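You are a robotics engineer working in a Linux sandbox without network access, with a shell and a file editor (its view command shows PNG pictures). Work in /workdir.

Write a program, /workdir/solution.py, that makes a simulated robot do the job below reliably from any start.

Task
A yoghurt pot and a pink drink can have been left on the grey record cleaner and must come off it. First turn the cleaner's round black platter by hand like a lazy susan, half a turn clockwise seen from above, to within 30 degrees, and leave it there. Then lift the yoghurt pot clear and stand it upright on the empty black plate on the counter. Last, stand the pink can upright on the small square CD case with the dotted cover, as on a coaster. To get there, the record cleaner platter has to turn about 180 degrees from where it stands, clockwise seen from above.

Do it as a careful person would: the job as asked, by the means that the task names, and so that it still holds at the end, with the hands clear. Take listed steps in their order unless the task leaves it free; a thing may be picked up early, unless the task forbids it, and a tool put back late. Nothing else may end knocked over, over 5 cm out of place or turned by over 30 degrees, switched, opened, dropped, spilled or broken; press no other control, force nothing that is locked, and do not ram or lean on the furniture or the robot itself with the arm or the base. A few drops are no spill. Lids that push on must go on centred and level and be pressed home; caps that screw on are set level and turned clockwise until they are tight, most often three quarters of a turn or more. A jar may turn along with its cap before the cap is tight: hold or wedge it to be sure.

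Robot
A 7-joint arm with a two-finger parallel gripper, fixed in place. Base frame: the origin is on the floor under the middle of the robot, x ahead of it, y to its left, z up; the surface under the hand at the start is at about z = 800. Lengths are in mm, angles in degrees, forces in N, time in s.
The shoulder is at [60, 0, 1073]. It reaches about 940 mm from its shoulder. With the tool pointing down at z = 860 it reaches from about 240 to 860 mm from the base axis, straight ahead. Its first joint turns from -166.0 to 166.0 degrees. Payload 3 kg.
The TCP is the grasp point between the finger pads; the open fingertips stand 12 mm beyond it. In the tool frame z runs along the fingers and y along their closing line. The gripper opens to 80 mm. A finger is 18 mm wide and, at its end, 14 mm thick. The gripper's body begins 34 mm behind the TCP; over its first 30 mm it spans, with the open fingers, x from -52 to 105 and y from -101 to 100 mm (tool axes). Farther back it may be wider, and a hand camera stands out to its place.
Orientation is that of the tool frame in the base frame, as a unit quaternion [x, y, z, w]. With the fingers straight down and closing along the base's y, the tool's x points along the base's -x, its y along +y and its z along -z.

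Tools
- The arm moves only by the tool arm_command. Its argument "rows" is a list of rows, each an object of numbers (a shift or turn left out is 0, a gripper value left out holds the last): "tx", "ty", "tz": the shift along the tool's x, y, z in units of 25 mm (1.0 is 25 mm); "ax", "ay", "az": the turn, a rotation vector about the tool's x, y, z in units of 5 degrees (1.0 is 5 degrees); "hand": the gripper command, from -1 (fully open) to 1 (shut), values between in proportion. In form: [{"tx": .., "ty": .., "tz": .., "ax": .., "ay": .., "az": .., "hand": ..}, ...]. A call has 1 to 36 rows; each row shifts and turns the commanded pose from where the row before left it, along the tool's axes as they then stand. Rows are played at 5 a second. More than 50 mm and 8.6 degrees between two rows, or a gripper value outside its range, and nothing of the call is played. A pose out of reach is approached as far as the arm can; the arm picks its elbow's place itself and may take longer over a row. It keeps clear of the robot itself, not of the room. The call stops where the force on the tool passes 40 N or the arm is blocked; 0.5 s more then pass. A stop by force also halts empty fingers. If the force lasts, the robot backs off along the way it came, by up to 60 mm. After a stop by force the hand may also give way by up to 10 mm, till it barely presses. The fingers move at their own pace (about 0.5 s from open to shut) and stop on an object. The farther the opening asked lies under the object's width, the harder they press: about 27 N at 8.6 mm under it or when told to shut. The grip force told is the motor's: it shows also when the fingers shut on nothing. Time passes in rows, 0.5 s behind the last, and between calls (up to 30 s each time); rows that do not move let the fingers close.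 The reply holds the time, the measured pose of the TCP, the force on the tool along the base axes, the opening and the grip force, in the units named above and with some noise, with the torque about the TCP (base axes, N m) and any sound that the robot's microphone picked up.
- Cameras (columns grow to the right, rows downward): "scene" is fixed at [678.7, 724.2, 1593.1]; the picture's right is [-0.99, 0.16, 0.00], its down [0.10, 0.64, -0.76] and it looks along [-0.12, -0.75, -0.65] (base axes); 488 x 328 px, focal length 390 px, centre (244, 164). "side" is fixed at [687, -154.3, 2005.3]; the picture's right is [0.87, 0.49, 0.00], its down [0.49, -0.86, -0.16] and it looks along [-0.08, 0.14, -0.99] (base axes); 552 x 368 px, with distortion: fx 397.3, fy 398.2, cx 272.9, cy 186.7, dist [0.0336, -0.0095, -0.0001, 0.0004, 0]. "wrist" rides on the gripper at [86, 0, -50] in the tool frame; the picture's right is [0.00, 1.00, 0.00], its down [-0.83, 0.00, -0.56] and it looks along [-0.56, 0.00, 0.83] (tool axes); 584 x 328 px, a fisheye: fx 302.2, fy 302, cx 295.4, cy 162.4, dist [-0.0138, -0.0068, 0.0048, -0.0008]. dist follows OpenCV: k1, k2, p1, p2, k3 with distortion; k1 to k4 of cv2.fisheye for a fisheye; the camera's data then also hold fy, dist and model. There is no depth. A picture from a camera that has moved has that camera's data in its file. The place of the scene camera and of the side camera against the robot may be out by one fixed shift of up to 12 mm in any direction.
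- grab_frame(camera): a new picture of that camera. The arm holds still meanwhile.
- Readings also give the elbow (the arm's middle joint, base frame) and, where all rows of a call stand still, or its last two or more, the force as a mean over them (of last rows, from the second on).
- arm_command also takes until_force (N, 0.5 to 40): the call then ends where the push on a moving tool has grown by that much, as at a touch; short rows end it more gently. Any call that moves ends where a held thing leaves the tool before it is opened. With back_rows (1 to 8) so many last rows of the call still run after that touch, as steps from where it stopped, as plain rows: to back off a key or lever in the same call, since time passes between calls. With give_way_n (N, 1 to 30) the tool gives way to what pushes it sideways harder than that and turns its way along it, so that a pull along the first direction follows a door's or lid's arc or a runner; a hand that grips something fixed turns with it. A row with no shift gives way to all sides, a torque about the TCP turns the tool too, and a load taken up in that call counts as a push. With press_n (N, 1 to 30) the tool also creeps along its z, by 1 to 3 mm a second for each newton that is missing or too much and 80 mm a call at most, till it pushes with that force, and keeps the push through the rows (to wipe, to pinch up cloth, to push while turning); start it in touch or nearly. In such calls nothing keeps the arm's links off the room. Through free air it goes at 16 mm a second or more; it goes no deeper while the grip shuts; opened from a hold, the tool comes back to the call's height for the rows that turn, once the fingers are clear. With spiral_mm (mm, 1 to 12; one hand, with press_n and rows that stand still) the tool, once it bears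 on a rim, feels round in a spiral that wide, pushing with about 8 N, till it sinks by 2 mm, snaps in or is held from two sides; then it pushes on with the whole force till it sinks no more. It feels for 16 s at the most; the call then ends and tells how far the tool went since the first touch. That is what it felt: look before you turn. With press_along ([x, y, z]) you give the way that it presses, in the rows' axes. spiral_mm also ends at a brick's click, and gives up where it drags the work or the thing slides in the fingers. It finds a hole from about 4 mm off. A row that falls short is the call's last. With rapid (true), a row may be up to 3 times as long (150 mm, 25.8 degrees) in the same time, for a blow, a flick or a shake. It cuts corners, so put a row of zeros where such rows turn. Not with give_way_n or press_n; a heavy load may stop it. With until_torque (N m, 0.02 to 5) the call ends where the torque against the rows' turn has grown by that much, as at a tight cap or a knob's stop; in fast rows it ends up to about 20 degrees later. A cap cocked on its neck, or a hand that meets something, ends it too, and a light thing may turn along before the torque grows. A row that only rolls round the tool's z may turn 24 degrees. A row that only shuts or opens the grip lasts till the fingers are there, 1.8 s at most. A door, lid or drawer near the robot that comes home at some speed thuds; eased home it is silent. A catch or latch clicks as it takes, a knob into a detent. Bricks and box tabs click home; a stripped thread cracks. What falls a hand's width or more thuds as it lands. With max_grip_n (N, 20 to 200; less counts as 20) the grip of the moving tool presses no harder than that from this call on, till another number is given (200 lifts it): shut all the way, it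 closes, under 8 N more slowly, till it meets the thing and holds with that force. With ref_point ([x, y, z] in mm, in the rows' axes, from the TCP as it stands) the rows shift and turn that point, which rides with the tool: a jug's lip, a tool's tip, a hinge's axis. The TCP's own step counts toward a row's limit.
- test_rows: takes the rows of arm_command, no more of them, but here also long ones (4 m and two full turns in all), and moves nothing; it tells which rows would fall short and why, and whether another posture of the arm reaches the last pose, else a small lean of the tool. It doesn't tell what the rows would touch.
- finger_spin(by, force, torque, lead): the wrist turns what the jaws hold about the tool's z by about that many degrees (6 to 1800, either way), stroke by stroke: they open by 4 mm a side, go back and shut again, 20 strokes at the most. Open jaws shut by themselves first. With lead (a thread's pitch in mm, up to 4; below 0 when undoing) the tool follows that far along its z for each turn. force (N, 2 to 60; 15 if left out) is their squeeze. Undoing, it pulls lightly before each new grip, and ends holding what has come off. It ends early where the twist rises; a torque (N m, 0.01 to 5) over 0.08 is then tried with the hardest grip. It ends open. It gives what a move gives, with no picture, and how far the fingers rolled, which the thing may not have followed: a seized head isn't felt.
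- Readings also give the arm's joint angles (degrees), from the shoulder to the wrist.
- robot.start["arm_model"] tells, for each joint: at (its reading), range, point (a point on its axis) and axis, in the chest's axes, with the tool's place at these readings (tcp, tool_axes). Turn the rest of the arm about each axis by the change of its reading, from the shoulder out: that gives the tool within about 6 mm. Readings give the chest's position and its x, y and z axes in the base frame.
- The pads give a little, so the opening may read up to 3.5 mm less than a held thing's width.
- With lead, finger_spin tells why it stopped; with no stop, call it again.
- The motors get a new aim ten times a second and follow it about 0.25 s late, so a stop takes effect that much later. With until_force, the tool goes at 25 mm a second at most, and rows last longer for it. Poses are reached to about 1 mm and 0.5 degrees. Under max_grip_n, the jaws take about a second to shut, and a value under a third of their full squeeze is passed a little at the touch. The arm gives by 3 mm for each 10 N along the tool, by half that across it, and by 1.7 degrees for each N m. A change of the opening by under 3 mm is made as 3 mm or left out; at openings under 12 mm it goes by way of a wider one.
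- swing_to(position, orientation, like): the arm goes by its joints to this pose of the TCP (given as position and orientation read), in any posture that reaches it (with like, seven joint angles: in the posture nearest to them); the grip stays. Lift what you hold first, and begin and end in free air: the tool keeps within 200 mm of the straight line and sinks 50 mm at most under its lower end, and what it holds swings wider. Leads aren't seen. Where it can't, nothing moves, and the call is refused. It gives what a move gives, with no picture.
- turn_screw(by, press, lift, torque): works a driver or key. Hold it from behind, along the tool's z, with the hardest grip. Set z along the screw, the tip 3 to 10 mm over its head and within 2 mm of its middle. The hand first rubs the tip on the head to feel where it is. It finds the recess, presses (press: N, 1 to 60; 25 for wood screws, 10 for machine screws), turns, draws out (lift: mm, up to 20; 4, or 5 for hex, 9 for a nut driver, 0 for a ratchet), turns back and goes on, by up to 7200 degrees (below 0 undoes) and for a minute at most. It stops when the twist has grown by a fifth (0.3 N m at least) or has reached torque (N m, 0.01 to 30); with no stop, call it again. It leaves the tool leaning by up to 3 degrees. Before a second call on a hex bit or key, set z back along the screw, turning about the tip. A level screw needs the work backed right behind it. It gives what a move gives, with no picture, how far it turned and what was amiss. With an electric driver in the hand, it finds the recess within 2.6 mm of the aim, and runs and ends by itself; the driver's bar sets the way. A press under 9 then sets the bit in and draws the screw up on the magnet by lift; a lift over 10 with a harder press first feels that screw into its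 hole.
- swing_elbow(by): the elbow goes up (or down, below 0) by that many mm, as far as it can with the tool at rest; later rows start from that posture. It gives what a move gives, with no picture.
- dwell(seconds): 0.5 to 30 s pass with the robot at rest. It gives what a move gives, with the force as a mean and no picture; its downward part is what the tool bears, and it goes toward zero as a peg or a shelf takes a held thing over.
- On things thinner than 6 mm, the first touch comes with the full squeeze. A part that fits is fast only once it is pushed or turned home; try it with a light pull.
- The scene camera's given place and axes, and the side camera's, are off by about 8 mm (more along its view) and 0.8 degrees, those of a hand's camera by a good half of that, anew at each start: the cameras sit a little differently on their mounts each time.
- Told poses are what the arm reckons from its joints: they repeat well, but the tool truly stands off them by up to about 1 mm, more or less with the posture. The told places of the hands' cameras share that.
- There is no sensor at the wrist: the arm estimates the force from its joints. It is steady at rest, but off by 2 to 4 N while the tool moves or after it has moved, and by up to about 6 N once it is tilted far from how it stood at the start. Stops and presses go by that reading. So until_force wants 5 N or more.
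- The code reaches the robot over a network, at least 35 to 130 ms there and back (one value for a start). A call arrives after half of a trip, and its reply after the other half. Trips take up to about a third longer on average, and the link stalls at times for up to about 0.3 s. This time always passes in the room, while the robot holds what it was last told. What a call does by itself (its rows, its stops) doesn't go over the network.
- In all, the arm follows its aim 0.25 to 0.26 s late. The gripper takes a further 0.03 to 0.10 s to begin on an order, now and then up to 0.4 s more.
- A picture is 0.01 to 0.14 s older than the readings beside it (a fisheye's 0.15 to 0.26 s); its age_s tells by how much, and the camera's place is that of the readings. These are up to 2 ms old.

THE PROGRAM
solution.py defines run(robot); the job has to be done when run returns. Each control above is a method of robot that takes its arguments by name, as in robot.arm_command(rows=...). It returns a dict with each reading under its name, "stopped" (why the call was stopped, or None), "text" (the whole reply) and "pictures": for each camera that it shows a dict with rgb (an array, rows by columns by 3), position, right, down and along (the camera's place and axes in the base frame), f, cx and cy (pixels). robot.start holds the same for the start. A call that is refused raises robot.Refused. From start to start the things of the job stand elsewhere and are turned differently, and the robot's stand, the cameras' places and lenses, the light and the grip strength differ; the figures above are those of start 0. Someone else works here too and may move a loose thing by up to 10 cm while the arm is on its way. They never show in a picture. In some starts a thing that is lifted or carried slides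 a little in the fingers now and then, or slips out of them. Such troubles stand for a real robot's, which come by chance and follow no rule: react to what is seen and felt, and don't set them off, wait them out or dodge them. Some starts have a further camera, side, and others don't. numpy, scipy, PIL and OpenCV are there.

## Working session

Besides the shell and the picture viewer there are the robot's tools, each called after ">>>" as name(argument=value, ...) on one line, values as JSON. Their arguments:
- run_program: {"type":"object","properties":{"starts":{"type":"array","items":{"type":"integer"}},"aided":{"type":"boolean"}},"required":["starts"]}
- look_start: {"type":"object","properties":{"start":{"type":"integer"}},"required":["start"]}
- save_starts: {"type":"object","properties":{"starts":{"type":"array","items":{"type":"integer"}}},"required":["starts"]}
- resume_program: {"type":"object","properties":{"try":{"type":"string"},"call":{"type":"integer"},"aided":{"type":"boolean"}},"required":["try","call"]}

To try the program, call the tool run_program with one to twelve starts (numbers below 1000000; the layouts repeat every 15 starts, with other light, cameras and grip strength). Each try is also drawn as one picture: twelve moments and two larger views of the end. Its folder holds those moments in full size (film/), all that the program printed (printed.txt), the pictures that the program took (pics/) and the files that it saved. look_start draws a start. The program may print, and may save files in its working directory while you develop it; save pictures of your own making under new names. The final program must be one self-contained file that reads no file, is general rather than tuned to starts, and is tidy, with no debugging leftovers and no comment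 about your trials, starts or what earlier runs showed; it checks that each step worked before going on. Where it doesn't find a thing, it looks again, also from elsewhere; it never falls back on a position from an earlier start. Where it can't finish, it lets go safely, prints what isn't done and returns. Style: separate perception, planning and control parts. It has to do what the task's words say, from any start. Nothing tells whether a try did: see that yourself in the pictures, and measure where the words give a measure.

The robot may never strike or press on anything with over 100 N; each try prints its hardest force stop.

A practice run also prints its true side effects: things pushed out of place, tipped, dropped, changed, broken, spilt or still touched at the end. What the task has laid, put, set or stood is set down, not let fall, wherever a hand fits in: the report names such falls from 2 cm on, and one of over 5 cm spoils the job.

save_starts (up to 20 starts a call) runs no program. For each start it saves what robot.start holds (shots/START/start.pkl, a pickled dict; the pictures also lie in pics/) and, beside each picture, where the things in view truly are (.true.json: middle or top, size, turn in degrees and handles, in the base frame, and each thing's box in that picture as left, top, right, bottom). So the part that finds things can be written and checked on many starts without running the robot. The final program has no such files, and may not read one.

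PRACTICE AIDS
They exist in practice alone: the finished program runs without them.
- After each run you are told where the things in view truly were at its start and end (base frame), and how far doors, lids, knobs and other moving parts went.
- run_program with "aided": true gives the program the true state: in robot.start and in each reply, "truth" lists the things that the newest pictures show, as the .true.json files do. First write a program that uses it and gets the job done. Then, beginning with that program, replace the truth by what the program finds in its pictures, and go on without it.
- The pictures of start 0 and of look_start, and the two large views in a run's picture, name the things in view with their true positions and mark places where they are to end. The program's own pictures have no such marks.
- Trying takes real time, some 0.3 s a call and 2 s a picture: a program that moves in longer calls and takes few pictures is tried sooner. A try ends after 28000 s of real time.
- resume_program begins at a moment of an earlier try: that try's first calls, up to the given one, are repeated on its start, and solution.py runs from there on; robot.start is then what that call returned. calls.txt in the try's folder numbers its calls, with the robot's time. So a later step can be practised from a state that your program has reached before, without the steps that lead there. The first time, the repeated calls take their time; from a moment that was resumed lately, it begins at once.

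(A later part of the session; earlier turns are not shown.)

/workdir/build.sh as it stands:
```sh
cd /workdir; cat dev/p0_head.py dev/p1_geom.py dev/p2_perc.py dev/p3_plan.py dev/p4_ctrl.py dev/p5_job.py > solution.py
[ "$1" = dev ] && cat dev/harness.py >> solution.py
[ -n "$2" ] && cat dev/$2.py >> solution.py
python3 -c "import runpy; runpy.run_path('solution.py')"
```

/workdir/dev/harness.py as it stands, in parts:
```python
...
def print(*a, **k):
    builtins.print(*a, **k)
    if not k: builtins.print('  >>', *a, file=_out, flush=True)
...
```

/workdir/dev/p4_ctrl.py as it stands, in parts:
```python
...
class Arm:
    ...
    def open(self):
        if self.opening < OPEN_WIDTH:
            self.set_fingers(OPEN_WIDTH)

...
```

View /workdir/runs/036_start505/film.png

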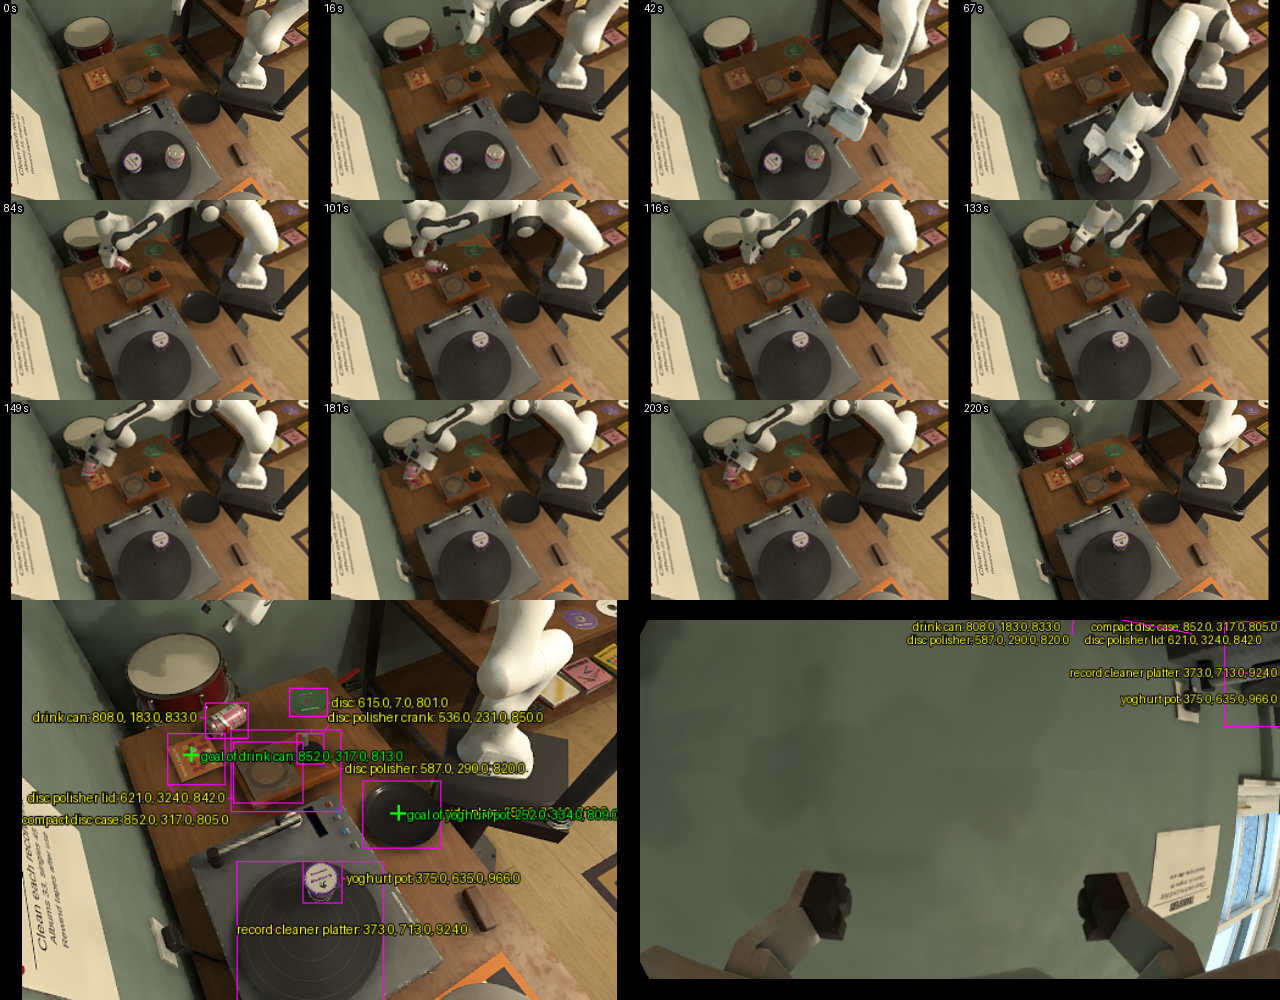

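```bash
cd /workdir && python3 -c "
from PIL import Image
ims=[Image.open(f'runs/036_start505/film/{n}') for n in ('08_149s.png','09_181s.png','10_203s.png')]
print(ims[0].size)
W,H=ims[0].size
out=Image.new('RGB',(1500,560))
for i,im in enumerate(ims):
    c=im.crop((int(W*.17),int(H*.12),int(W*.42),int(H*.52))).resize((500,560),Image.LANCZOS); out.paste(c,(i*500,0))
out.save('/tmp/z505.png')"
```

```text
(640, 400)
```

View /tmp/z505.png

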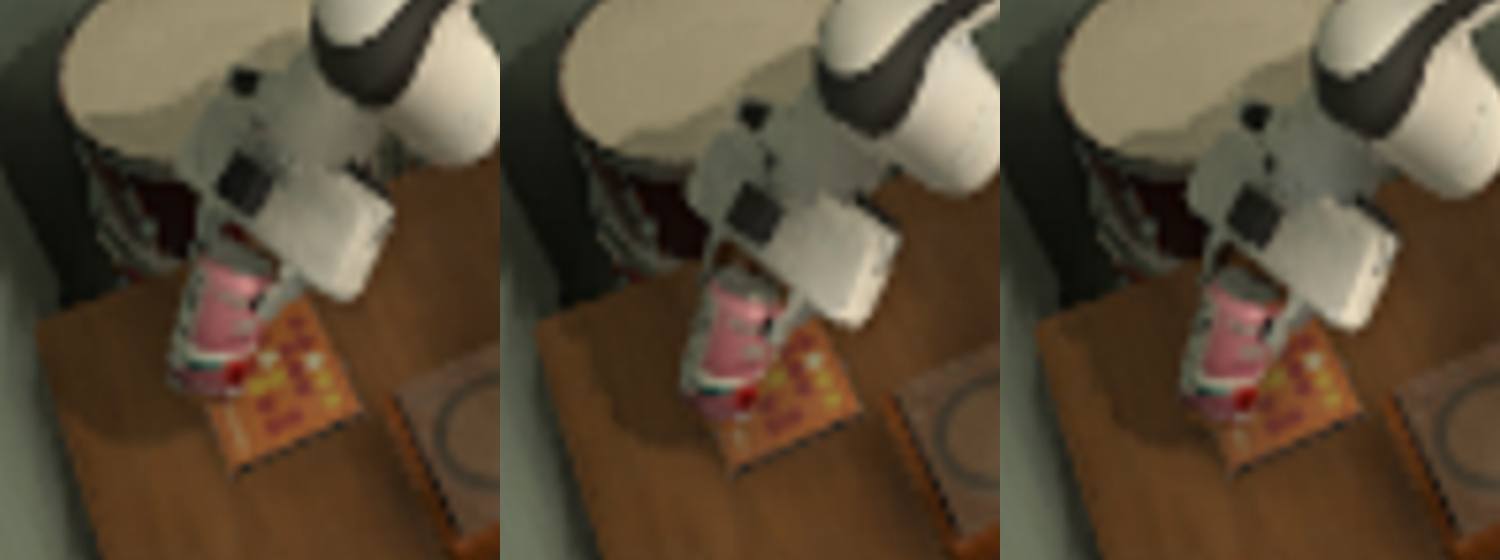

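```bash
cd /workdir && cp -r dev dev_bak_036 && bash build.sh dev && tail -5 solution.py
```

```text
    builtins.print(*a, **k)
    if not k: builtins.print('  >>', *a, file=_out, flush=True)
def run(robot):
    try: _run(_Spy(robot))
    finally: pickle.dump(_LOG, open('log.pkl', 'wb'))
```

>>> run_program(starts=[600,601,602,603,604,605,606,607,608,609,610,611], aided=false)

```text
start 600: the program ran to its end; ended at 199 s after 85 calls; force stops 0; side effects: none; picture: runs/037_start600/film.png
truly, at the start (base frame, mm): record cleaner platter middle [768.0, 290.0, 924.0], turned to 0.0 degrees (shut 0.0, open 360.0); yoghurt pot middle [795.0, 314.0, 966.0], turned 90.0 degrees; side plate middle [418.0, 166.0, 810.0], turned -175.0 degrees; drink can middle [682.0, 283.0, 989.0], turned 21.0 degrees; compact disc case middle [614.0, -391.0, 805.0], turned -122.0 degrees; disc polisher crank middle [542.0, -165.0, 850.0], turned to 0.0 degrees (shut 0.0, open 360.0); record cleaner power button middle [600.0, 50.0, 913.0], slid to -0.0 (shut 0.0, open 2.0); record cleaner turn button middle [600.0, 90.0, 913.0], slid to -0.0 (shut 0.0, open 2.0); record cleaner fluid button middle [600.0, 130.0, 913.0], slid to -0.0 (shut 0.0, open 2.0); disc polisher middle [620.0, -160.0, 820.0], turned -90.0 degrees; disc polisher lid middle [669.0, -160.0, 842.0], turned to -0.0 degrees (shut 0.0, open 105.0); record cleaner vacuum button middle [600.0, 170.0, 913.0], slid to -0.0 (shut 0.0, open 2.0)
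truly, at the end (base frame, mm): record cleaner platter middle [768.0, 290.0, 924.0], turned to 180.9 degrees (shut 0.0, open 360.0); yoghurt pot middle [419.0, 166.0, 840.0], turned -88.0 degrees; side plate middle [418.0, 166.0, 810.0], turned -175.0 degrees; drink can middle [616.0, -390.0, 868.0], turned 148.0 degrees; compact disc case middle [614.0, -391.0, 805.0], turned -122.0 degrees; record cleaner vacuum button middle [600.0, 170.0, 913.0], slid to -0.0 (shut 0.0, open 2.0); record cleaner fluid button middle [600.0, 130.0, 913.0], slid to -0.0 (shut 0.0, open 2.0); record cleaner turn button middle [600.0, 90.0, 913.0], slid to -0.0 (shut 0.0, open 2.0); record cleaner power button middle [600.0, 50.0, 913.0], slid to -0.0 (shut 0.0, open 2.0); record cleaner velvet lips middle [731.0, 65.0, 935.0], slid to -0.0 (shut 0.0, open 4.0); velvet record brush middle [400.0, 400.0, 816.0], turned 80.0 degrees; record cleaner suction arm middle [795.0, 65.0, 948.0], turned to 0.0 degrees (shut 0.0, open 50.0)
truly, parts that move: record cleaner platter turns from 0 (shut) to 360 (open) degrees: 0 at the start, -0.4 to 180.9 on the way, 180.9 at the end; disc polisher crank turns from 0 (shut) to 360 (open) degrees: 0 at the start, 0 to 0 on the way, 0 at the end; record cleaner power button slides from 0 (shut) to 2 (open) mm: -0 at the start, -0 to -0 on the way, -0 at the end; record cleaner turn button slides from 0 (shut) to 2 (open) mm: -0 at the start, -0 to -0 on the way, -0 at the end; record cleaner fluid button slides from 0 (shut) to 2 (open) mm: -0 at the start, -0 to -0 on the way, -0 at the end; disc polisher lid turns from 0 (shut) to 105 (open) degrees: -0 at the start, -0 to -0 on the way, -0 at the end; record cleaner vacuum button slides from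 0 (shut) to 2 (open) mm: -0 at the start, -0 to -0 on the way, -0 at the end; record cleaner velvet lips slides from 0 (shut) to 4 (open) mm: -0 at the start, -0 to -0 on the way, -0 at the end
Setback: the arm was stopped (stopped in row 4: the held thing left the tool; the commanded pose is now the measured one).
Done; the platter has turned by 181 degrees.

start 601: the program ran to its end; ended at 294 s after 120 calls; force stops 0; side effects: soda can tipped; picture: runs/037_start601/film.png
truly, at the start (base frame, mm): record cleaner platter middle [718.0, 290.0, 924.0], turned to 0.0 degrees (shut 0.0, open 360.0); yoghurt pot middle [778.0, 342.0, 966.0], turned -160.0 degrees; side plate middle [371.0, 55.0, 810.0], turned 87.0 degrees; drink can middle [675.0, 325.0, 989.0], turned -96.0 degrees; compact disc case middle [812.0, -301.0, 805.0], turned -164.0 degrees; record cleaner vacuum button middle [550.0, 170.0, 913.0], slid to -0.0 (shut 0.0, open 2.0); record cleaner fluid button middle [550.0, 130.0, 913.0], slid to -0.0 (shut 0.0, open 2.0); record cleaner turn button middle [550.0, 90.0, 913.0], slid to -0.0 (shut 0.0, open 2.0); record cleaner power button middle [550.0, 50.0, 913.0], slid to -0.0 (shut 0.0, open 2.0); record cleaner velvet lips middle [681.0, 65.0, 935.0], slid to -0.0 (shut 0.0, open 4.0); velvet record brush middle [350.0, 400.0, 816.0], turned 80.0 degrees
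truly, at the end (base frame, mm): record cleaner platter middle [718.0, 290.0, 924.0], turned to 185.2 degrees (shut 0.0, open 360.0); yoghurt pot middle [374.0, 54.0, 840.0], turned 158.0 degrees; side plate middle [371.0, 55.0, 810.0], turned 87.0 degrees; drink can middle [707.0, -41.0, 833.0], turned 67.0 degrees; compact disc case middle [812.0, -301.0, 805.0], turned -164.0 degrees; record cleaner suction arm middle [745.0, 65.0, 948.0], turned to 0.0 degrees (shut 0.0, open 50.0); record cleaner velvet lips middle [681.0, 65.0, 935.0], slid to -0.0 (shut 0.0, open 4.0); record cleaner power button middle [550.0, 50.0, 913.0], slid to -0.0 (shut 0.0, open 2.0); disc polisher lid middle [619.0, -160.0, 842.0], turned to -0.0 degrees (shut 0.0, open 105.0); record cleaner turn button middle [550.0, 90.0, 913.0], slid to -0.0 (shut 0.0, open 2.0); record cleaner fluid button middle [550.0, 130.0, 913.0], slid to -0.0 (shut 0.0, open 2.0); disc polisher middle [570.0, -160.0, 820.0], turned -90.0 degrees; disc polisher crank middle [492.0, -165.0, 850.0], turned to -0.0 degrees (shut 0.0, open 360.0); record cleaner vacuum button middle [550.0, 170.0, 913.0], slid to -0.0 (shut 0.0, open 2.0); record cleaner plug middle [969.0, 190.0, 940.0], turned -90.0 degrees; record cleaner middle [700.0, 240.0, 867.0], turned -90.0 degrees
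truly, parts that move: record cleaner platter turns from 0 (shut) to 360 (open) degrees: 0 at the start, -0.5 to 185.2 on the way, 185.2 at the end; record cleaner vacuum button slides from 0 (shut) to 2 (open) mm: -0 at the start, -0 to -0 on the way, -0 at the end; record cleaner fluid button slides from 0 (shut) to 2 (open) mm: -0 at the start, -0 to -0 on the way, -0 at the end; record cleaner turn button slides from 0 (shut) to 2 (open) mm: -0 at the start, -0 to -0 on the way, -0 at the end; record cleaner power button slides from 0 (shut) to 2 (open) mm: -0 at the start, -0 to -0 on the way, -0 at the end; record cleaner velvet lips slides from 0 (shut) to 4 (open) mm: -0 at the start, -0 to -0 on the way, -0 at the end; record cleaner suction arm turns from 0 (shut) to 50 (open) degrees: 0 at the start, 0 to 0 on the way, 0 at the end; disc polisher crank turns from 0 (shut) to 360 (open) degrees: 0 at the start, 0 to 0 on the way, -0 at the end
Setback: the pink can has slid in the fingers.
Setback: the pink can is not where it was.
Setback: the arm was stopped (stopped in row 16: the held thing left the tool; the commanded pose is now the measured one).
Setback: the pink can can't be reached.
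Setback: the pink can can't be reached.
Setback: the pink can can't be reached.
Setback: the pink can can't be reached.
Setback: the pink can can't be reached.
Setback: the pink can can't be reached.
Setback: the pink can can't be reached.
Setback: the pink can could not be stood on the CD case.
Not done: stand the pink can on the CD case.

start 602: the program ran to its end; ended at 282 s after 111 calls; force stops 0; side effects: soda can tipped; drink can was let fall 3 cm into its place; picture: runs/037_start602/film.png
truly, at the start (base frame, mm): record cleaner platter middle [373.0, 713.0, 924.0], turned to 0.0 degrees (shut 0.0, open 360.0); yoghurt pot middle [412.0, 728.0, 966.0], turned -28.0 degrees; side plate middle [251.0, 340.0, 810.0], turned 43.0 degrees; drink can middle [325.0, 635.0, 989.0], turned 102.0 degrees; compact disc case middle [853.0, 256.0, 805.0], turned 73.0 degrees; record cleaner vacuum button middle [339.0, 509.0, 913.0], slid to -0.0 (shut 0.0, open 2.0); record cleaner fluid button middle [368.0, 481.0, 913.0], slid to -0.0 (shut 0.0, open 2.0); velvet record brush middle [35.0, 530.0, 816.0], turned 125.0 degrees; record cleaner turn button middle [396.0, 453.0, 913.0], slid to -0.0 (shut 0.0, open 2.0)
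truly, at the end (base frame, mm): record cleaner platter middle [373.0, 713.0, 924.0], turned to 180.0 degrees (shut 0.0, open 360.0); yoghurt pot middle [250.0, 338.0, 840.0], turned 142.0 degrees; side plate middle [251.0, 340.0, 810.0], turned 43.0 degrees; drink can middle [807.0, 379.0, 833.0], turned -3.0 degrees; compact disc case middle [863.0, 248.0, 805.0], turned 67.0 degrees; disc polisher lid middle [621.0, 323.0, 842.0], turned to -0.0 degrees (shut 0.0, open 105.0); disc polisher middle [586.0, 289.0, 820.0], turned -46.0 degrees; disc polisher crank middle [534.0, 231.0, 850.0], turned to -0.0 degrees (shut 0.0, open 360.0); record cleaner suction arm middle [551.0, 573.0, 948.0], turned to 0.0 degrees (shut 0.0, open 50.0); record cleaner velvet lips middle [506.0, 528.0, 935.0], slid to -0.0 (shut 0.0, open 4.0); record cleaner power button middle [424.0, 424.0, 913.0], slid to -0.0 (shut 0.0, open 2.0)
truly, parts that move: record cleaner platter turns from 0 (shut) to 360 (open) degrees: 0 at the start, -0.2 to 181.6 on the way, 180 at the end; record cleaner vacuum button slides from 0 (shut) to 2 (open) mm: -0 at the start, -0 to -0 on the way, -0 at the end; record cleaner fluid button slides from 0 (shut) to 2 (open) mm: -0 at the start, -0 to -0 on the way, -0 at the end; record cleaner turn button slides from 0 (shut) to 2 (open) mm: -0 at the start, -0 to -0 on the way, -0 at the end; record cleaner power button slides from 0 (shut) to 2 (open) mm: -0 at the start, -0 to -0 on the way, -0 at the end; record cleaner velvet lips slides from 0 (shut) to 4 (open) mm: -0 at the start, -0 to -0 on the way, -0 at the end; record cleaner suction arm turns from 0 (shut) to 50 (open) degrees: 0 at the start, 0 to 0 on the way, 0 at the end; disc polisher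 crank turns from 0 (shut) to 360 (open) degrees: 0 at the start, 0 to 0 on the way, -0 at the end
Setback: the arm was stopped (stopped in row 19: the held thing left the tool; the commanded pose is now the measured one).
Setback: the pink can met nothing to stand on.
Setback: the pink can met nothing to stand on.
Setback: the pink can met nothing to stand on.
Setback: the pink can met nothing to stand on.
Setback: the pink can met nothing to stand on.
Setback: the pink can met nothing to stand on.
Setback: the pink can met nothing to stand on.
Setback: the pink can met nothing to stand on.
Setback: the pink can met nothing to stand on.
Setback: the pink can could not be stood on the CD case.
Setback: the pink can met nothing to stand on.
Not done: stand the pink can on the CD case.

start 603: the program ran to its end; ended at 203 s after 82 calls; force stops 0; side effects: none; picture: runs/037_start603/film.png
truly, at the start (base frame, mm): record cleaner platter middle [374.0, 783.0, 924.0], turned to 0.0 degrees (shut 0.0, open 360.0); yoghurt pot middle [398.0, 855.0, 966.0], turned 168.0 degrees; side plate middle [312.0, 391.0, 810.0], turned -132.0 degrees; drink can middle [286.0, 800.0, 989.0], turned 121.0 degrees; compact disc case middle [742.0, 170.0, 805.0], turned -62.0 degrees; record cleaner power button middle [424.0, 495.0, 913.0], slid to -0.0 (shut 0.0, open 2.0); record cleaner turn button middle [396.0, 523.0, 913.0], slid to -0.0 (shut 0.0, open 2.0); disc polisher crank middle [536.0, 302.0, 850.0], turned to 0.0 degrees (shut 0.0, open 360.0); record cleaner fluid button middle [368.0, 551.0, 913.0], slid to -0.0 (shut 0.0, open 2.0); record cleaner vacuum button middle [340.0, 580.0, 913.0], slid to -0.0 (shut 0.0, open 2.0)
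truly, at the end (base frame, mm): record cleaner platter middle [374.0, 783.0, 924.0], turned to 181.0 degrees (shut 0.0, open 360.0); yoghurt pot middle [311.0, 391.0, 840.0], turned -24.0 degrees; side plate middle [312.0, 391.0, 810.0], turned -132.0 degrees; drink can middle [743.0, 173.0, 868.0], turned -108.0 degrees; compact disc case middle [743.0, 170.0, 805.0], turned -62.0 degrees; record cleaner power button middle [424.0, 495.0, 913.0], slid to -0.0 (shut 0.0, open 2.0); record cleaner turn button middle [396.0, 523.0, 913.0], slid to -0.0 (shut 0.0, open 2.0); record cleaner fluid button middle [368.0, 551.0, 913.0], slid to -0.0 (shut 0.0, open 2.0); record cleaner vacuum button middle [340.0, 580.0, 913.0], slid to -0.0 (shut 0.0, open 2.0); record cleaner velvet lips middle [506.0, 598.0, 935.0], slid to -0.0 (shut 0.0, open 4.0); disc polisher crank middle [536.0, 302.0, 850.0], turned to 0.0 degrees (shut 0.0, open 360.0); record cleaner suction arm middle [551.0, 643.0, 948.0], turned to 0.0 degrees (shut 0.0, open 50.0); disc polisher middle [587.0, 360.0, 820.0], turned -45.0 degrees
truly, parts that move: record cleaner platter turns from 0 (shut) to 360 (open) degrees: 0 at the start, -0.1 to 181.2 on the way, 181 at the end; record cleaner power button slides from 0 (shut) to 2 (open) mm: -0 at the start, -0 to -0 on the way, -0 at the end; record cleaner turn button slides from 0 (shut) to 2 (open) mm: -0 at the start, -0 to -0 on the way, -0 at the end; disc polisher crank turns from 0 (shut) to 360 (open) degrees: 0 at the start, 0 to 0 on the way, 0 at the end; record cleaner fluid button slides from 0 (shut) to 2 (open) mm: -0 at the start, -0 to -0 on the way, -0 at the end; record cleaner vacuum button slides from 0 (shut) to 2 (open) mm: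 -0 at the start, -0 to -0 on the way, -0 at the end; record cleaner velvet lips slides from 0 (shut) to 4 (open) mm: -0 at the start, -0 to -0 on the way, -0 at the end; record cleaner suction arm turns from 0 (shut) to 50 (open) degrees: 0 at the start, 0 to 0 on the way, 0 at the end
Done; the platter has turned by 182 degrees.

start 604: the program ran to its end; ended at 181 s after 71 calls; force stops 0; side effects: none; picture: runs/037_start604/film.png
truly, at the start (base frame, mm): record cleaner platter middle [338.0, 677.0, 924.0], turned to 0.0 degrees (shut 0.0, open 360.0); yoghurt pot middle [347.0, 777.0, 966.0], turned 122.0 degrees; side plate middle [175.0, 333.0, 810.0], turned 114.0 degrees; drink can middle [265.0, 634.0, 989.0], turned -162.0 degrees; compact disc case middle [902.0, 258.0, 805.0], turned 148.0 degrees; record cleaner fluid button middle [332.0, 445.0, 913.0], slid to -0.0 (shut 0.0, open 2.0); record cleaner turn button middle [361.0, 417.0, 913.0], slid to -0.0 (shut 0.0, open 2.0); record cleaner vacuum button middle [304.0, 474.0, 913.0], slid to -0.0 (shut 0.0, open 2.0); record cleaner power button middle [389.0, 389.0, 913.0], slid to -0.0 (shut 0.0, open 2.0); record cleaner velvet lips middle [471.0, 492.0, 935.0], slid to -0.0 (shut 0.0, open 4.0); record cleaner suction arm middle [516.0, 537.0, 948.0], turned to 0.0 degrees (shut 0.0, open 50.0); record cleaner middle [361.0, 629.0, 867.0], turned -45.0 degrees; disc polisher crank middle [500.0, 196.0, 850.0], turned to 0.0 degrees (shut 0.0, open 360.0); disc polisher lid middle [586.0, 289.0, 842.0], turned to -0.0 degrees (shut 0.0, open 105.0)
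truly, at the end (base frame, mm): record cleaner platter middle [338.0, 677.0, 924.0], turned to 180.4 degrees (shut 0.0, open 360.0); yoghurt pot middle [175.0, 332.0, 840.0], turned -51.0 degrees; side plate middle [175.0, 333.0, 810.0], turned 114.0 degrees; drink can middle [903.0, 256.0, 868.0], turned -29.0 degrees; compact disc case middle [902.0, 258.0, 805.0], turned 148.0 degrees; record cleaner vacuum button middle [304.0, 474.0, 913.0], slid to -0.0 (shut 0.0, open 2.0); record cleaner fluid button middle [332.0, 445.0, 913.0], slid to -0.0 (shut 0.0, open 2.0); record cleaner turn button middle [361.0, 417.0, 913.0], slid to -0.0 (shut 0.0, open 2.0); record cleaner power button middle [389.0, 389.0, 913.0], slid to -0.0 (shut 0.0, open 2.0); record cleaner velvet lips middle [471.0, 492.0, 935.0], slid to -0.0 (shut 0.0, open 4.0); velvet record brush middle [0.0, 495.0, 816.0], turned 125.0 degrees; record cleaner suction arm middle [516.0, 537.0, 948.0], turned to 0.0 degrees (shut 0.0, open 50.0); record cleaner middle [361.0, 629.0, 867.0], turned -45.0 degrees
truly, parts that move: record cleaner platter turns from 0 (shut) to 360 (open) degrees: 0 at the start, -0.4 to 180.5 on the way, 180.4 at the end; record cleaner fluid button slides from 0 (shut) to 2 (open) mm: -0 at the start, -0 to -0 on the way, -0 at the end; record cleaner turn button slides from 0 (shut) to 2 (open) mm: -0 at the start, -0 to -0 on the way, -0 at the end; record cleaner vacuum button slides from 0 (shut) to 2 (open) mm: -0 at the start, -0 to -0 on the way, -0 at the end; record cleaner power button slides from 0 (shut) to 2 (open) mm: -0 at the start, -0 to -0 on the way, -0 at the end; record cleaner velvet lips slides from 0 (shut) to 4 (open) mm: -0 at the start,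 -0 to -0 on the way, -0 at the end; record cleaner suction arm turns from 0 (shut) to 50 (open) degrees: 0 at the start, 0 to 0 on the way, 0 at the end; disc polisher crank turns from 0 (shut) to 360 (open) degrees: 0 at the start, 0 to 0 on the way, 0 at the end
Done; the platter has turned by 179 degrees.

start 605: the program ran to its end; ended at 208 s after 83 calls; force stops 0; side effects: none; picture: runs/037_start605/film.png
truly, at the start (base frame, mm): record cleaner platter middle [768.0, 240.0, 924.0], turned to 0.0 degrees (shut 0.0, open 360.0); yoghurt pot middle [819.0, 233.0, 966.0], turned 70.0 degrees; side plate middle [395.0, 31.0, 810.0], turned -100.0 degrees; drink can middle [721.0, 298.0, 989.0], turned -1.0 degrees; compact disc case middle [760.0, -428.0, 805.0], turned 167.0 degrees; record cleaner vacuum button middle [600.0, 120.0, 913.0], slid to -0.0 (shut 0.0, open 2.0); record cleaner fluid button middle [600.0, 80.0, 913.0], slid to -0.0 (shut 0.0, open 2.0); record cleaner turn button middle [600.0, 40.0, 913.0], slid to -0.0 (shut 0.0, open 2.0); record cleaner power button middle [600.0, 0.0, 913.0], slid to -0.0 (shut 0.0, open 2.0)
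truly, at the end (base frame, mm): record cleaner platter middle [768.0, 240.0, 924.0], turned to 181.3 degrees (shut 0.0, open 360.0); yoghurt pot middle [396.0, 31.0, 840.0], turned -115.0 degrees; side plate middle [395.0, 31.0, 810.0], turned -100.0 degrees; drink can middle [761.0, -430.0, 868.0], turned 144.0 degrees; compact disc case middle [760.0, -428.0, 805.0], turned 167.0 degrees; record cleaner turn button middle [600.0, 40.0, 913.0], slid to -0.0 (shut 0.0, open 2.0); record cleaner power button middle [600.0, 0.0, 913.0], slid to -0.0 (shut 0.0, open 2.0); record cleaner fluid button middle [600.0, 80.0, 913.0], slid to -0.0 (shut 0.0, open 2.0); record cleaner vacuum button middle [600.0, 120.0, 913.0], slid to -0.0 (shut 0.0, open 2.0); record cleaner suction arm middle [795.0, 15.0, 948.0], turned to 0.0 degrees (shut 0.0, open 50.0); disc polisher crank middle [542.0, -215.0, 850.0], turned to 0.0 degrees (shut 0.0, open 360.0); disc polisher middle [620.0, -210.0, 820.0], turned -90.0 degrees; record cleaner middle [750.0, 190.0, 867.0], turned -90.0 degrees
truly, parts that move: record cleaner platter turns from 0 (shut) to 360 (open) degrees: 0 at the start, -0.6 to 181.4 on the way, 181.3 at the end; record cleaner vacuum button slides from 0 (shut) to 2 (open) mm: -0 at the start, -0 to -0 on the way, -0 at the end; record cleaner fluid button slides from 0 (shut) to 2 (open) mm: -0 at the start, -0 to -0 on the way, -0 at the end; record cleaner turn button slides from 0 (shut) to 2 (open) mm: -0 at the start, -0 to -0 on the way, -0 at the end; record cleaner power button slides from 0 (shut) to 2 (open) mm: -0 at the start, -0 to -0 on the way, -0 at the end; record cleaner suction arm turns from 0 (shut) to 50 (open) degrees: 0 at the start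, 0 to 0 on the way, 0 at the end; record cleaner velvet lips slides from 0 (shut) to 4 (open) mm: -0 at the start, -0 to -0 on the way, -0 at the end; disc polisher lid turns from 0 (shut) to 105 (open) degrees: -0 at the start, -0 to -0 on the way, -0 at the end
Done; the platter has turned by 181 degrees.

start 606: the program ran to its end; ended at 183 s after 71 calls; force stops 0; side effects: none; picture: runs/037_start606/film.png
truly, at the start (base frame, mm): record cleaner platter middle [338.0, 677.0, 924.0], turned to -0.0 degrees (shut 0.0, open 360.0); yoghurt pot middle [347.0, 718.0, 966.0], turned 60.0 degrees; side plate middle [226.0, 274.0, 810.0], turned -133.0 degrees; drink can middle [265.0, 628.0, 989.0], turned -144.0 degrees; compact disc case middle [881.0, 304.0, 805.0], turned 44.0 degrees; record cleaner vacuum button middle [304.0, 474.0, 913.0], slid to -0.0 (shut 0.0, open 2.0); record cleaner fluid button middle [332.0, 445.0, 913.0], slid to -0.0 (shut 0.0, open 2.0); record cleaner turn button middle [361.0, 417.0, 913.0], slid to -0.0 (shut 0.0, open 2.0); record cleaner power button middle [389.0, 389.0, 913.0], slid to -0.0 (shut 0.0, open 2.0); record cleaner velvet lips middle [471.0, 492.0, 935.0], slid to -0.0 (shut 0.0, open 4.0); record cleaner suction arm middle [516.0, 537.0, 948.0], turned to 0.0 degrees (shut 0.0, open 50.0)
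truly, at the end (base frame, mm): record cleaner platter middle [338.0, 677.0, 924.0], turned to 178.7 degrees (shut 0.0, open 360.0); yoghurt pot middle [225.0, 273.0, 840.0], turned -128.0 degrees; side plate middle [226.0, 274.0, 810.0], turned -133.0 degrees; drink can middle [881.0, 302.0, 868.0], turned -8.0 degrees; compact disc case middle [881.0, 304.0, 805.0], turned 44.0 degrees; record cleaner turn button middle [361.0, 417.0, 913.0], slid to -0.0 (shut 0.0, open 2.0); record cleaner fluid button middle [332.0, 445.0, 913.0], slid to -0.0 (shut 0.0, open 2.0); record cleaner power button middle [389.0, 389.0, 913.0], slid to -0.0 (shut 0.0, open 2.0); record cleaner vacuum button middle [304.0, 474.0, 913.0], slid to -0.0 (shut 0.0, open 2.0); record cleaner velvet lips middle [471.0, 492.0, 935.0], slid to -0.0 (shut 0.0, open 4.0); record cleaner suction arm middle [516.0, 537.0, 948.0], turned to 0.0 degrees (shut 0.0, open 50.0); disc polisher crank middle [500.0, 196.0, 850.0], turned to 0.0 degrees (shut 0.0, open 360.0); record cleaner middle [361.0, 629.0, 867.0], turned -45.0 degrees; disc polisher middle [552.0, 254.0, 820.0], turned -45.0 degrees; disc polisher lid middle [586.0, 289.0, 842.0], turned to -0.0 degrees (shut 0.0, open 105.0)
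truly, parts that move: record cleaner platter turns from 0 (shut) to 360 (open) degrees: -0 at the start, -0 to 180 on the way, 178.7 at the end; record cleaner vacuum button slides from 0 (shut) to 2 (open) mm: -0 at the start, -0 to -0 on the way, -0 at the end; record cleaner fluid button slides from 0 (shut) to 2 (open) mm: -0 at the start, -0 to -0 on the way, -0 at the end; record cleaner turn button slides from 0 (shut) to 2 (open) mm: -0 at the start, -0 to -0 on the way, -0 at the end; record cleaner power button slides from 0 (shut) to 2 (open) mm: -0 at the start, -0 to -0 on the way, -0 at the end; record cleaner velvet lips slides from 0 (shut) to 4 (open) mm: -0 at the start, -0 to -0 on the way, -0 at the end; record cleaner suction arm turns from 0 (shut) to 50 (open) degrees: 0 at the start, 0 to 0 on the way, 0 at the end; disc polisher crank turns from 0 (shut) to 360 (open) degrees: 0 at the start, 0 to 0 on the way, 0 at the end
Done; the platter has turned by 179 degrees.

start 607: the program ran to its end; ended at 208 s after 86 calls; force stops 0; side effects: none; picture: runs/037_start607/film.png
truly, at the start (base frame, mm): record cleaner platter middle [338.0, 748.0, 924.0], turned to -0.0 degrees (shut 0.0, open 360.0); yoghurt pot middle [377.0, 800.0, 966.0], turned -96.0 degrees; side plate middle [166.0, 375.0, 810.0], turned 44.0 degrees; drink can middle [253.0, 733.0, 989.0], turned -59.0 degrees; compact disc case middle [884.0, 387.0, 805.0], turned -153.0 degrees; velvet record brush middle [0.0, 566.0, 816.0], turned 125.0 degrees; record cleaner vacuum button middle [304.0, 544.0, 913.0], slid to -0.0 (shut 0.0, open 2.0); record cleaner fluid button middle [332.0, 516.0, 913.0], slid to -0.0 (shut 0.0, open 2.0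)
truly, at the end (base frame, mm): record cleaner platter middle [338.0, 748.0, 924.0], turned to 183.4 degrees (shut 0.0, open 360.0); yoghurt pot middle [164.0, 371.0, 840.0], turned 83.0 degrees; side plate middle [166.0, 375.0, 810.0], turned 44.0 degrees; drink can middle [886.0, 386.0, 868.0], turned 78.0 degrees; compact disc case middle [884.0, 387.0, 805.0], turned -153.0 degrees; record cleaner fluid button middle [332.0, 516.0, 913.0], slid to -0.0 (shut 0.0, open 2.0); record cleaner vacuum button middle [304.0, 544.0, 913.0], slid to -0.0 (shut 0.0, open 2.0); record cleaner turn button middle [361.0, 488.0, 913.0], slid to -0.0 (shut 0.0, open 2.0); record cleaner power button middle [389.0, 460.0, 913.0], slid to -0.0 (shut 0.0, open 2.0); record cleaner velvet lips middle [471.0, 563.0, 935.0], slid to -0.0 (shut 0.0, open 4.0); velvet record brush middle [0.0, 566.0, 816.0], turned 125.0 degrees
truly, parts that move: record cleaner platter turns from 0 (shut) to 360 (open) degrees: -0 at the start, -0.1 to 184 on the way, 183.4 at the end; record cleaner vacuum button slides from 0 (shut) to 2 (open) mm: -0 at the start, -0 to -0 on the way, -0 at the end; record cleaner fluid button slides from 0 (shut) to 2 (open) mm: -0 at the start, -0 to -0 on the way, -0 at the end; record cleaner turn button slides from 0 (shut) to 2 (open) mm: -0 at the start, -0 to -0 on the way, -0 at the end; record cleaner power button slides from 0 (shut) to 2 (open) mm: -0 at the start, -0 to -0 on the way, -0 at the end; record cleaner suction arm turns from 0 (shut) to 50 (open) degrees: 0 at the start, 0 to 0 on the way, 0 at the end; record cleaner velvet lips slides from 0 (shut) to 4 (open) mm: -0 at the start, -0 to -0 on the way, -0 at the end; disc polisher crank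 turns from 0 (shut) to 360 (open) degrees: 0 at the start, 0 to 0 on the way, 0 at the end
Done; the platter has turned by 184 degrees.

start 608: the program ran to its end; ended at 214 s after 87 calls; force stops 0; side effects: none; picture: runs/037_start608/film.png
truly, at the start (base frame, mm): record cleaner platter middle [338.0, 748.0, 924.0], turned to -0.0 degrees (shut 0.0, open 360.0); yoghurt pot middle [383.0, 785.0, 966.0], turned -50.0 degrees; side plate middle [175.0, 402.0, 810.0], turned 125.0 degrees; drink can middle [261.0, 770.0, 989.0], turned -42.0 degrees; compact disc case middle [769.0, 266.0, 805.0], turned -94.0 degrees; disc polisher crank middle [500.0, 266.0, 850.0], turned to 0.0 degrees (shut 0.0, open 360.0); disc middle [580.0, 42.0, 801.0], turned 29.0 degrees; record cleaner power button middle [389.0, 460.0, 913.0], slid to -0.0 (shut 0.0, open 2.0); disc polisher middle [552.0, 325.0, 820.0], turned -45.0 degrees
truly, at the end (base frame, mm): record cleaner platter middle [338.0, 748.0, 924.0], turned to 184.7 degrees (shut 0.0, open 360.0); yoghurt pot middle [174.0, 401.0, 840.0], turned 128.0 degrees; side plate middle [175.0, 402.0, 810.0], turned 125.0 degrees; drink can middle [771.0, 266.0, 868.0], turned 91.0 degrees; compact disc case middle [769.0, 266.0, 805.0], turned -94.0 degrees; record cleaner fluid button middle [332.0, 516.0, 913.0], slid to -0.0 (shut 0.0, open 2.0); record cleaner vacuum button middle [304.0, 544.0, 913.0], slid to -0.0 (shut 0.0, open 2.0); record cleaner turn button middle [361.0, 488.0, 913.0], slid to -0.0 (shut 0.0, open 2.0); record cleaner power button middle [389.0, 460.0, 913.0], slid to -0.0 (shut 0.0, open 2.0); record cleaner velvet lips middle [471.0, 563.0,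 935.0], slid to -0.0 (shut 0.0, open 4.0); velvet record brush middle [0.0, 566.0, 816.0], turned 125.0 degrees
truly, parts that move: record cleaner platter turns from 0 (shut) to 360 (open) degrees: -0 at the start, -0.1 to 184.7 on the way, 184.7 at the end; disc polisher crank turns from 0 (shut) to 360 (open) degrees: 0 at the start, 0 to 0 on the way, 0 at the end; record cleaner power button slides from 0 (shut) to 2 (open) mm: -0 at the start, -0 to -0 on the way, -0 at the end; record cleaner fluid button slides from 0 (shut) to 2 (open) mm: -0 at the start, -0 to -0 on the way, -0 at the end; record cleaner vacuum button slides from 0 (shut) to 2 (open) mm: -0 at the start, -0 to -0 on the way, -0 at the end; record cleaner turn button slides from 0 (shut) to 2 (open) mm: -0 at the start, -0 to -0 on the way, -0 at the end; record cleaner velvet lips slides from 0 (shut) to 4 (open) mm: -0 at the start, -0 to -0 on the way, -0 at the end; record cleaner suction arm turns from 0 (shut) to 50 (open) degrees: 0 at the start, 0 to 0 on the way, 0 at the end
Done; the platter has turned by 185 degrees.

start 609: the program ran to its end; ended at 219 s after 87 calls; force stops 0; side effects: none; picture: runs/037_start609/film.png
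truly, at the start (base frame, mm): record cleaner platter middle [338.0, 748.0, 924.0], turned to -0.0 degrees (shut 0.0, open 360.0); yoghurt pot middle [378.0, 745.0, 966.0], turned 58.0 degrees; side plate middle [158.0, 411.0, 810.0], turned 111.0 degrees; drink can middle [288.0, 672.0, 989.0], turned 155.0 degrees; compact disc case middle [816.0, 225.0, 805.0], turned 100.0 degrees; record cleaner vacuum button middle [304.0, 544.0, 913.0], slid to -0.0 (shut 0.0, open 2.0); record cleaner fluid button middle [332.0, 516.0, 913.0], slid to -0.0 (shut 0.0, open 2.0); record cleaner turn button middle [361.0, 488.0, 913.0], slid to -0.0 (shut 0.0, open 2.0); record cleaner power button middle [389.0, 460.0, 913.0], slid to -0.0 (shut 0.0, open 2.0); velvet record brush middle [0.0, 566.0, 816.0], turned 125.0 degrees; record cleaner velvet lips middle [471.0, 563.0, 935.0], slid to -0.0 (shut 0.0, open 4.0)
truly, at the end (base frame, mm): record cleaner platter middle [338.0, 748.0, 924.0], turned to 181.5 degrees (shut 0.0, open 360.0); yoghurt pot middle [159.0, 410.0, 840.0], turned -120.0 degrees; side plate middle [158.0, 411.0, 810.0], turned 111.0 degrees; drink can middle [816.0, 223.0, 868.0], turned -79.0 degrees; compact disc case middle [816.0, 225.0, 805.0], turned 100.0 degrees; record cleaner vacuum button middle [304.0, 544.0, 913.0], slid to -0.0 (shut 0.0, open 2.0); record cleaner fluid button middle [332.0, 516.0, 913.0], slid to -0.0 (shut 0.0, open 2.0); record cleaner turn button middle [361.0, 488.0, 913.0], slid to -0.0 (shut 0.0, open 2.0); record cleaner power button middle [389.0, 460.0, 913.0], slid to -0.0 (shut 0.0, open 2.0); velvet record brush middle [0.0, 566.0, 816.0], turned 125.0 degrees; record cleaner velvet lips middle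 [471.0, 563.0, 935.0], slid to -0.0 (shut 0.0, open 4.0)
truly, parts that move: record cleaner platter turns from 0 (shut) to 360 (open) degrees: -0 at the start, -0 to 182.2 on the way, 181.5 at the end; record cleaner vacuum button slides from 0 (shut) to 2 (open) mm: -0 at the start, -0 to -0 on the way, -0 at the end; record cleaner fluid button slides from 0 (shut) to 2 (open) mm: -0 at the start, -0 to -0 on the way, -0 at the end; record cleaner turn button slides from 0 (shut) to 2 (open) mm: -0 at the start, -0 to -0 on the way, -0 at the end; record cleaner power button slides from 0 (shut) to 2 (open) mm: -0 at the start, -0 to -0 on the way, -0 at the end; record cleaner velvet lips slides from 0 (shut) to 4 (open) mm: -0 at the start, -0 to -0 on the way, -0 at the end; record cleaner suction arm turns from 0 (shut) to 50 (open) degrees: 0 at the start, 0 to 0 on the way, 0 at the end; disc polisher crank turns from 0 (shut) to 360 (open) degrees: 0 at the start, 0 to 0 on the way, 0 at the end
Done; the platter has turned by 182 degrees.

start 610: the program ran to its end; ended at 187 s after 76 calls; force stops 0; side effects: none; picture: runs/037_start610/film.png
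truly, at the start (base frame, mm): record cleaner platter middle [374.0, 713.0, 924.0], turned to -0.0 degrees (shut 0.0, open 360.0); yoghurt pot middle [444.0, 745.0, 966.0], turned -29.0 degrees; side plate middle [253.0, 334.0, 810.0], turned -127.0 degrees; drink can middle [307.0, 682.0, 989.0], turned -42.0 degrees; compact disc case middle [852.0, 317.0, 805.0], turned -44.0 degrees; record cleaner power button middle [424.0, 424.0, 913.0], slid to -0.0 (shut 0.0, open 2.0); record cleaner turn button middle [396.0, 452.0, 913.0], slid to -0.0 (shut 0.0, open 2.0); disc polisher crank middle [536.0, 231.0, 850.0], turned to 0.0 degrees (shut 0.0, open 360.0); record cleaner fluid button middle [368.0, 481.0, 913.0], slid to -0.0 (shut 0.0, open 2.0); record cleaner vacuum button middle [340.0, 509.0, 913.0], slid to -0.0 (shut 0.0, open 2.0); disc polisher middle [587.0, 290.0, 820.0], turned -45.0 degrees; record cleaner velvet lips middle [506.0, 527.0, 935.0], slid to -0.0 (shut 0.0, open 4.0); disc polisher lid middle [621.0, 324.0, 842.0], turned to -0.0 degrees (shut 0.0, open 105.0)
truly, at the end (base frame, mm): record cleaner platter middle [374.0, 713.0, 924.0], turned to 181.7 degrees (shut 0.0, open 360.0); yoghurt pot middle [253.0, 332.0, 840.0], turned 141.0 degrees; side plate middle [253.0, 334.0, 810.0], turned -127.0 degrees; drink can middle [852.0, 318.0, 868.0], turned 96.0 degrees; compact disc case middle [852.0, 317.0, 805.0], turned -44.0 degrees; record cleaner turn button middle [396.0, 452.0, 913.0], slid to -0.0 (shut 0.0, open 2.0); record cleaner fluid button middle [368.0, 481.0, 913.0], slid to -0.0 (shut 0.0, open 2.0); record cleaner power button middle [424.0, 424.0, 913.0], slid to -0.0 (shut 0.0, open 2.0); record cleaner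 vacuum button middle [340.0, 509.0, 913.0], slid to -0.0 (shut 0.0, open 2.0); record cleaner velvet lips middle [506.0, 527.0, 935.0], slid to -0.0 (shut 0.0, open 4.0); disc polisher crank middle [536.0, 231.0, 850.0], turned to 0.0 degrees (shut 0.0, open 360.0); record cleaner suction arm middle [551.0, 572.0, 948.0], turned to 0.0 degrees (shut 0.0, open 50.0); velvet record brush middle [35.0, 530.0, 816.0], turned 125.0 degrees
truly, parts that move: record cleaner platter turns from 0 (shut) to 360 (open) degrees: -0 at the start, -0.1 to 181.7 on the way, 181.7 at the end; record cleaner power button slides from 0 (shut) to 2 (open) mm: -0 at the start, -0 to -0 on the way, -0 at the end; record cleaner turn button slides from 0 (shut) to 2 (open) mm: -0 at the start, -0 to -0 on the way, -0 at the end; disc polisher crank turns from 0 (shut) to 360 (open) degrees: 0 at the start, 0 to 0 on the way, 0 at the end; record cleaner fluid button slides from 0 (shut) to 2 (open) mm: -0 at the start, -0 to -0 on the way, -0 at the end; record cleaner vacuum button slides from 0 (shut) to 2 (open) mm: -0 at the start, -0 to -0 on the way, -0 at the end; record cleaner velvet lips slides from 0 (shut) to 4 (open) mm: -0 at the start, -0 to -0 on the way, -0 at the end; disc polisher lid turns from 0 (shut) to 105 (open) degrees: -0 at the start, -0 to -0 on the way, -0 at the end
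Done; the platter has turned by 182 degrees.

start 611: the program ran to its end; ended at 213 s after 87 calls; force stops 0; side effects: none; picture: runs/037_start611/film.png
truly, at the start (base frame, mm): record cleaner platter middle [373.0, 713.0, 924.0], turned to 0.0 degrees (shut 0.0, open 360.0); yoghurt pot middle [398.0, 767.0, 966.0], turned -17.0 degrees; side plate middle [246.0, 304.0, 810.0], turned -131.0 degrees; drink can middle [345.0, 665.0, 989.0], turned -150.0 degrees; compact disc case middle [878.0, 255.0, 805.0], turned 43.0 degrees; record cleaner power button middle [424.0, 424.0, 913.0], slid to -0.0 (shut 0.0, open 2.0); record cleaner turn button middle [396.0, 453.0, 913.0], slid to -0.0 (shut 0.0, open 2.0); record cleaner fluid button middle [368.0, 481.0, 913.0], slid to -0.0 (shut 0.0, open 2.0); record cleaner velvet lips middle [506.0, 528.0, 935.0], slid to -0.0 (shut 0.0, open 4.0); record cleaner vacuum button middle [339.0, 509.0, 913.0], slid to -0.0 (shut 0.0, open 2.0); record cleaner suction arm middle [551.0, 573.0, 948.0], turned to 0.0 degrees (shut 0.0, open 50.0); disc polisher crank middle [536.0, 231.0, 850.0], turned to 0.0 degrees (shut 0.0, open 360.0); disc polisher lid middle [621.0, 324.0, 842.0], turned to -0.0 degrees (shut 0.0, open 105.0); disc polisher middle [587.0, 290.0, 820.0], turned -45.0 degrees; record cleaner middle [396.0, 665.0, 867.0], turned -45.0 degrees
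truly, at the end (base frame, mm): record cleaner platter middle [373.0, 713.0, 924.0], turned to 185.7 degrees (shut 0.0, open 360.0); yoghurt pot middle [247.0, 302.0, 840.0], turned 152.0 degrees; side plate middle [246.0, 304.0, 810.0], turned -131.0 degrees; drink can middle [876.0, 255.0, 868.0], turned -28.0 degrees; compact disc case middle [878.0, 255.0, 805.0], turned 43.0 degrees; record cleaner turn button middle [396.0, 453.0, 913.0], slid to -0.0 (shut 0.0, open 2.0); record cleaner fluid button middle [368.0, 481.0, 913.0], slid to -0.0 (shut 0.0, open 2.0); record cleaner power button middle [424.0, 424.0, 913.0], slid to -0.0 (shut 0.0, open 2.0); record cleaner vacuum button middle [339.0, 509.0, 913.0], slid to -0.0 (shut 0.0, open 2.0); record cleaner velvet lips middle [506.0, 528.0, 935.0], slid to -0.0 (shut 0.0, open 4.0); disc polisher crank middle [536.0, 231.0, 850.0], turned to 0.0 degrees (shut 0.0, open 360.0); record cleaner suction arm middle [551.0, 573.0, 948.0], turned to 0.0 degrees (shut 0.0, open 50.0)
truly, parts that move: record cleaner platter turns from 0 (shut) to 360 (open) degrees: 0 at the start, -0.2 to 185.9 on the way, 185.7 at the end; record cleaner power button slides from 0 (shut) to 2 (open) mm: -0 at the start, -0 to -0 on the way, -0 at the end; record cleaner turn button slides from 0 (shut) to 2 (open) mm: -0 at the start, -0 to -0 on the way, -0 at the end; record cleaner fluid button slides from 0 (shut) to 2 (open) mm: -0 at the start, -0 to -0 on the way, -0 at the end; record cleaner velvet lips slides from 0 (shut) to 4 (open) mm: -0 at the start, -0 to -0 on the way, -0 at the end; record cleaner vacuum button slides from 0 (shut) to 2 (open) mm: -0 at the start, -0 to -0 on the way, -0 at the end; record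 cleaner suction arm turns from 0 (shut) to 50 (open) degrees: 0 at the start, 0 to 0 on the way, 0 at the end; disc polisher crank turns from 0 (shut) to 360 (open) degrees: 0 at the start, 0 to 0 on the way, 0 at the end
Setback: the arm was stopped (stopped in row 6: the held thing left the tool; the commanded pose is now the measured one).
Done; the platter has turned by 186 degrees.
```

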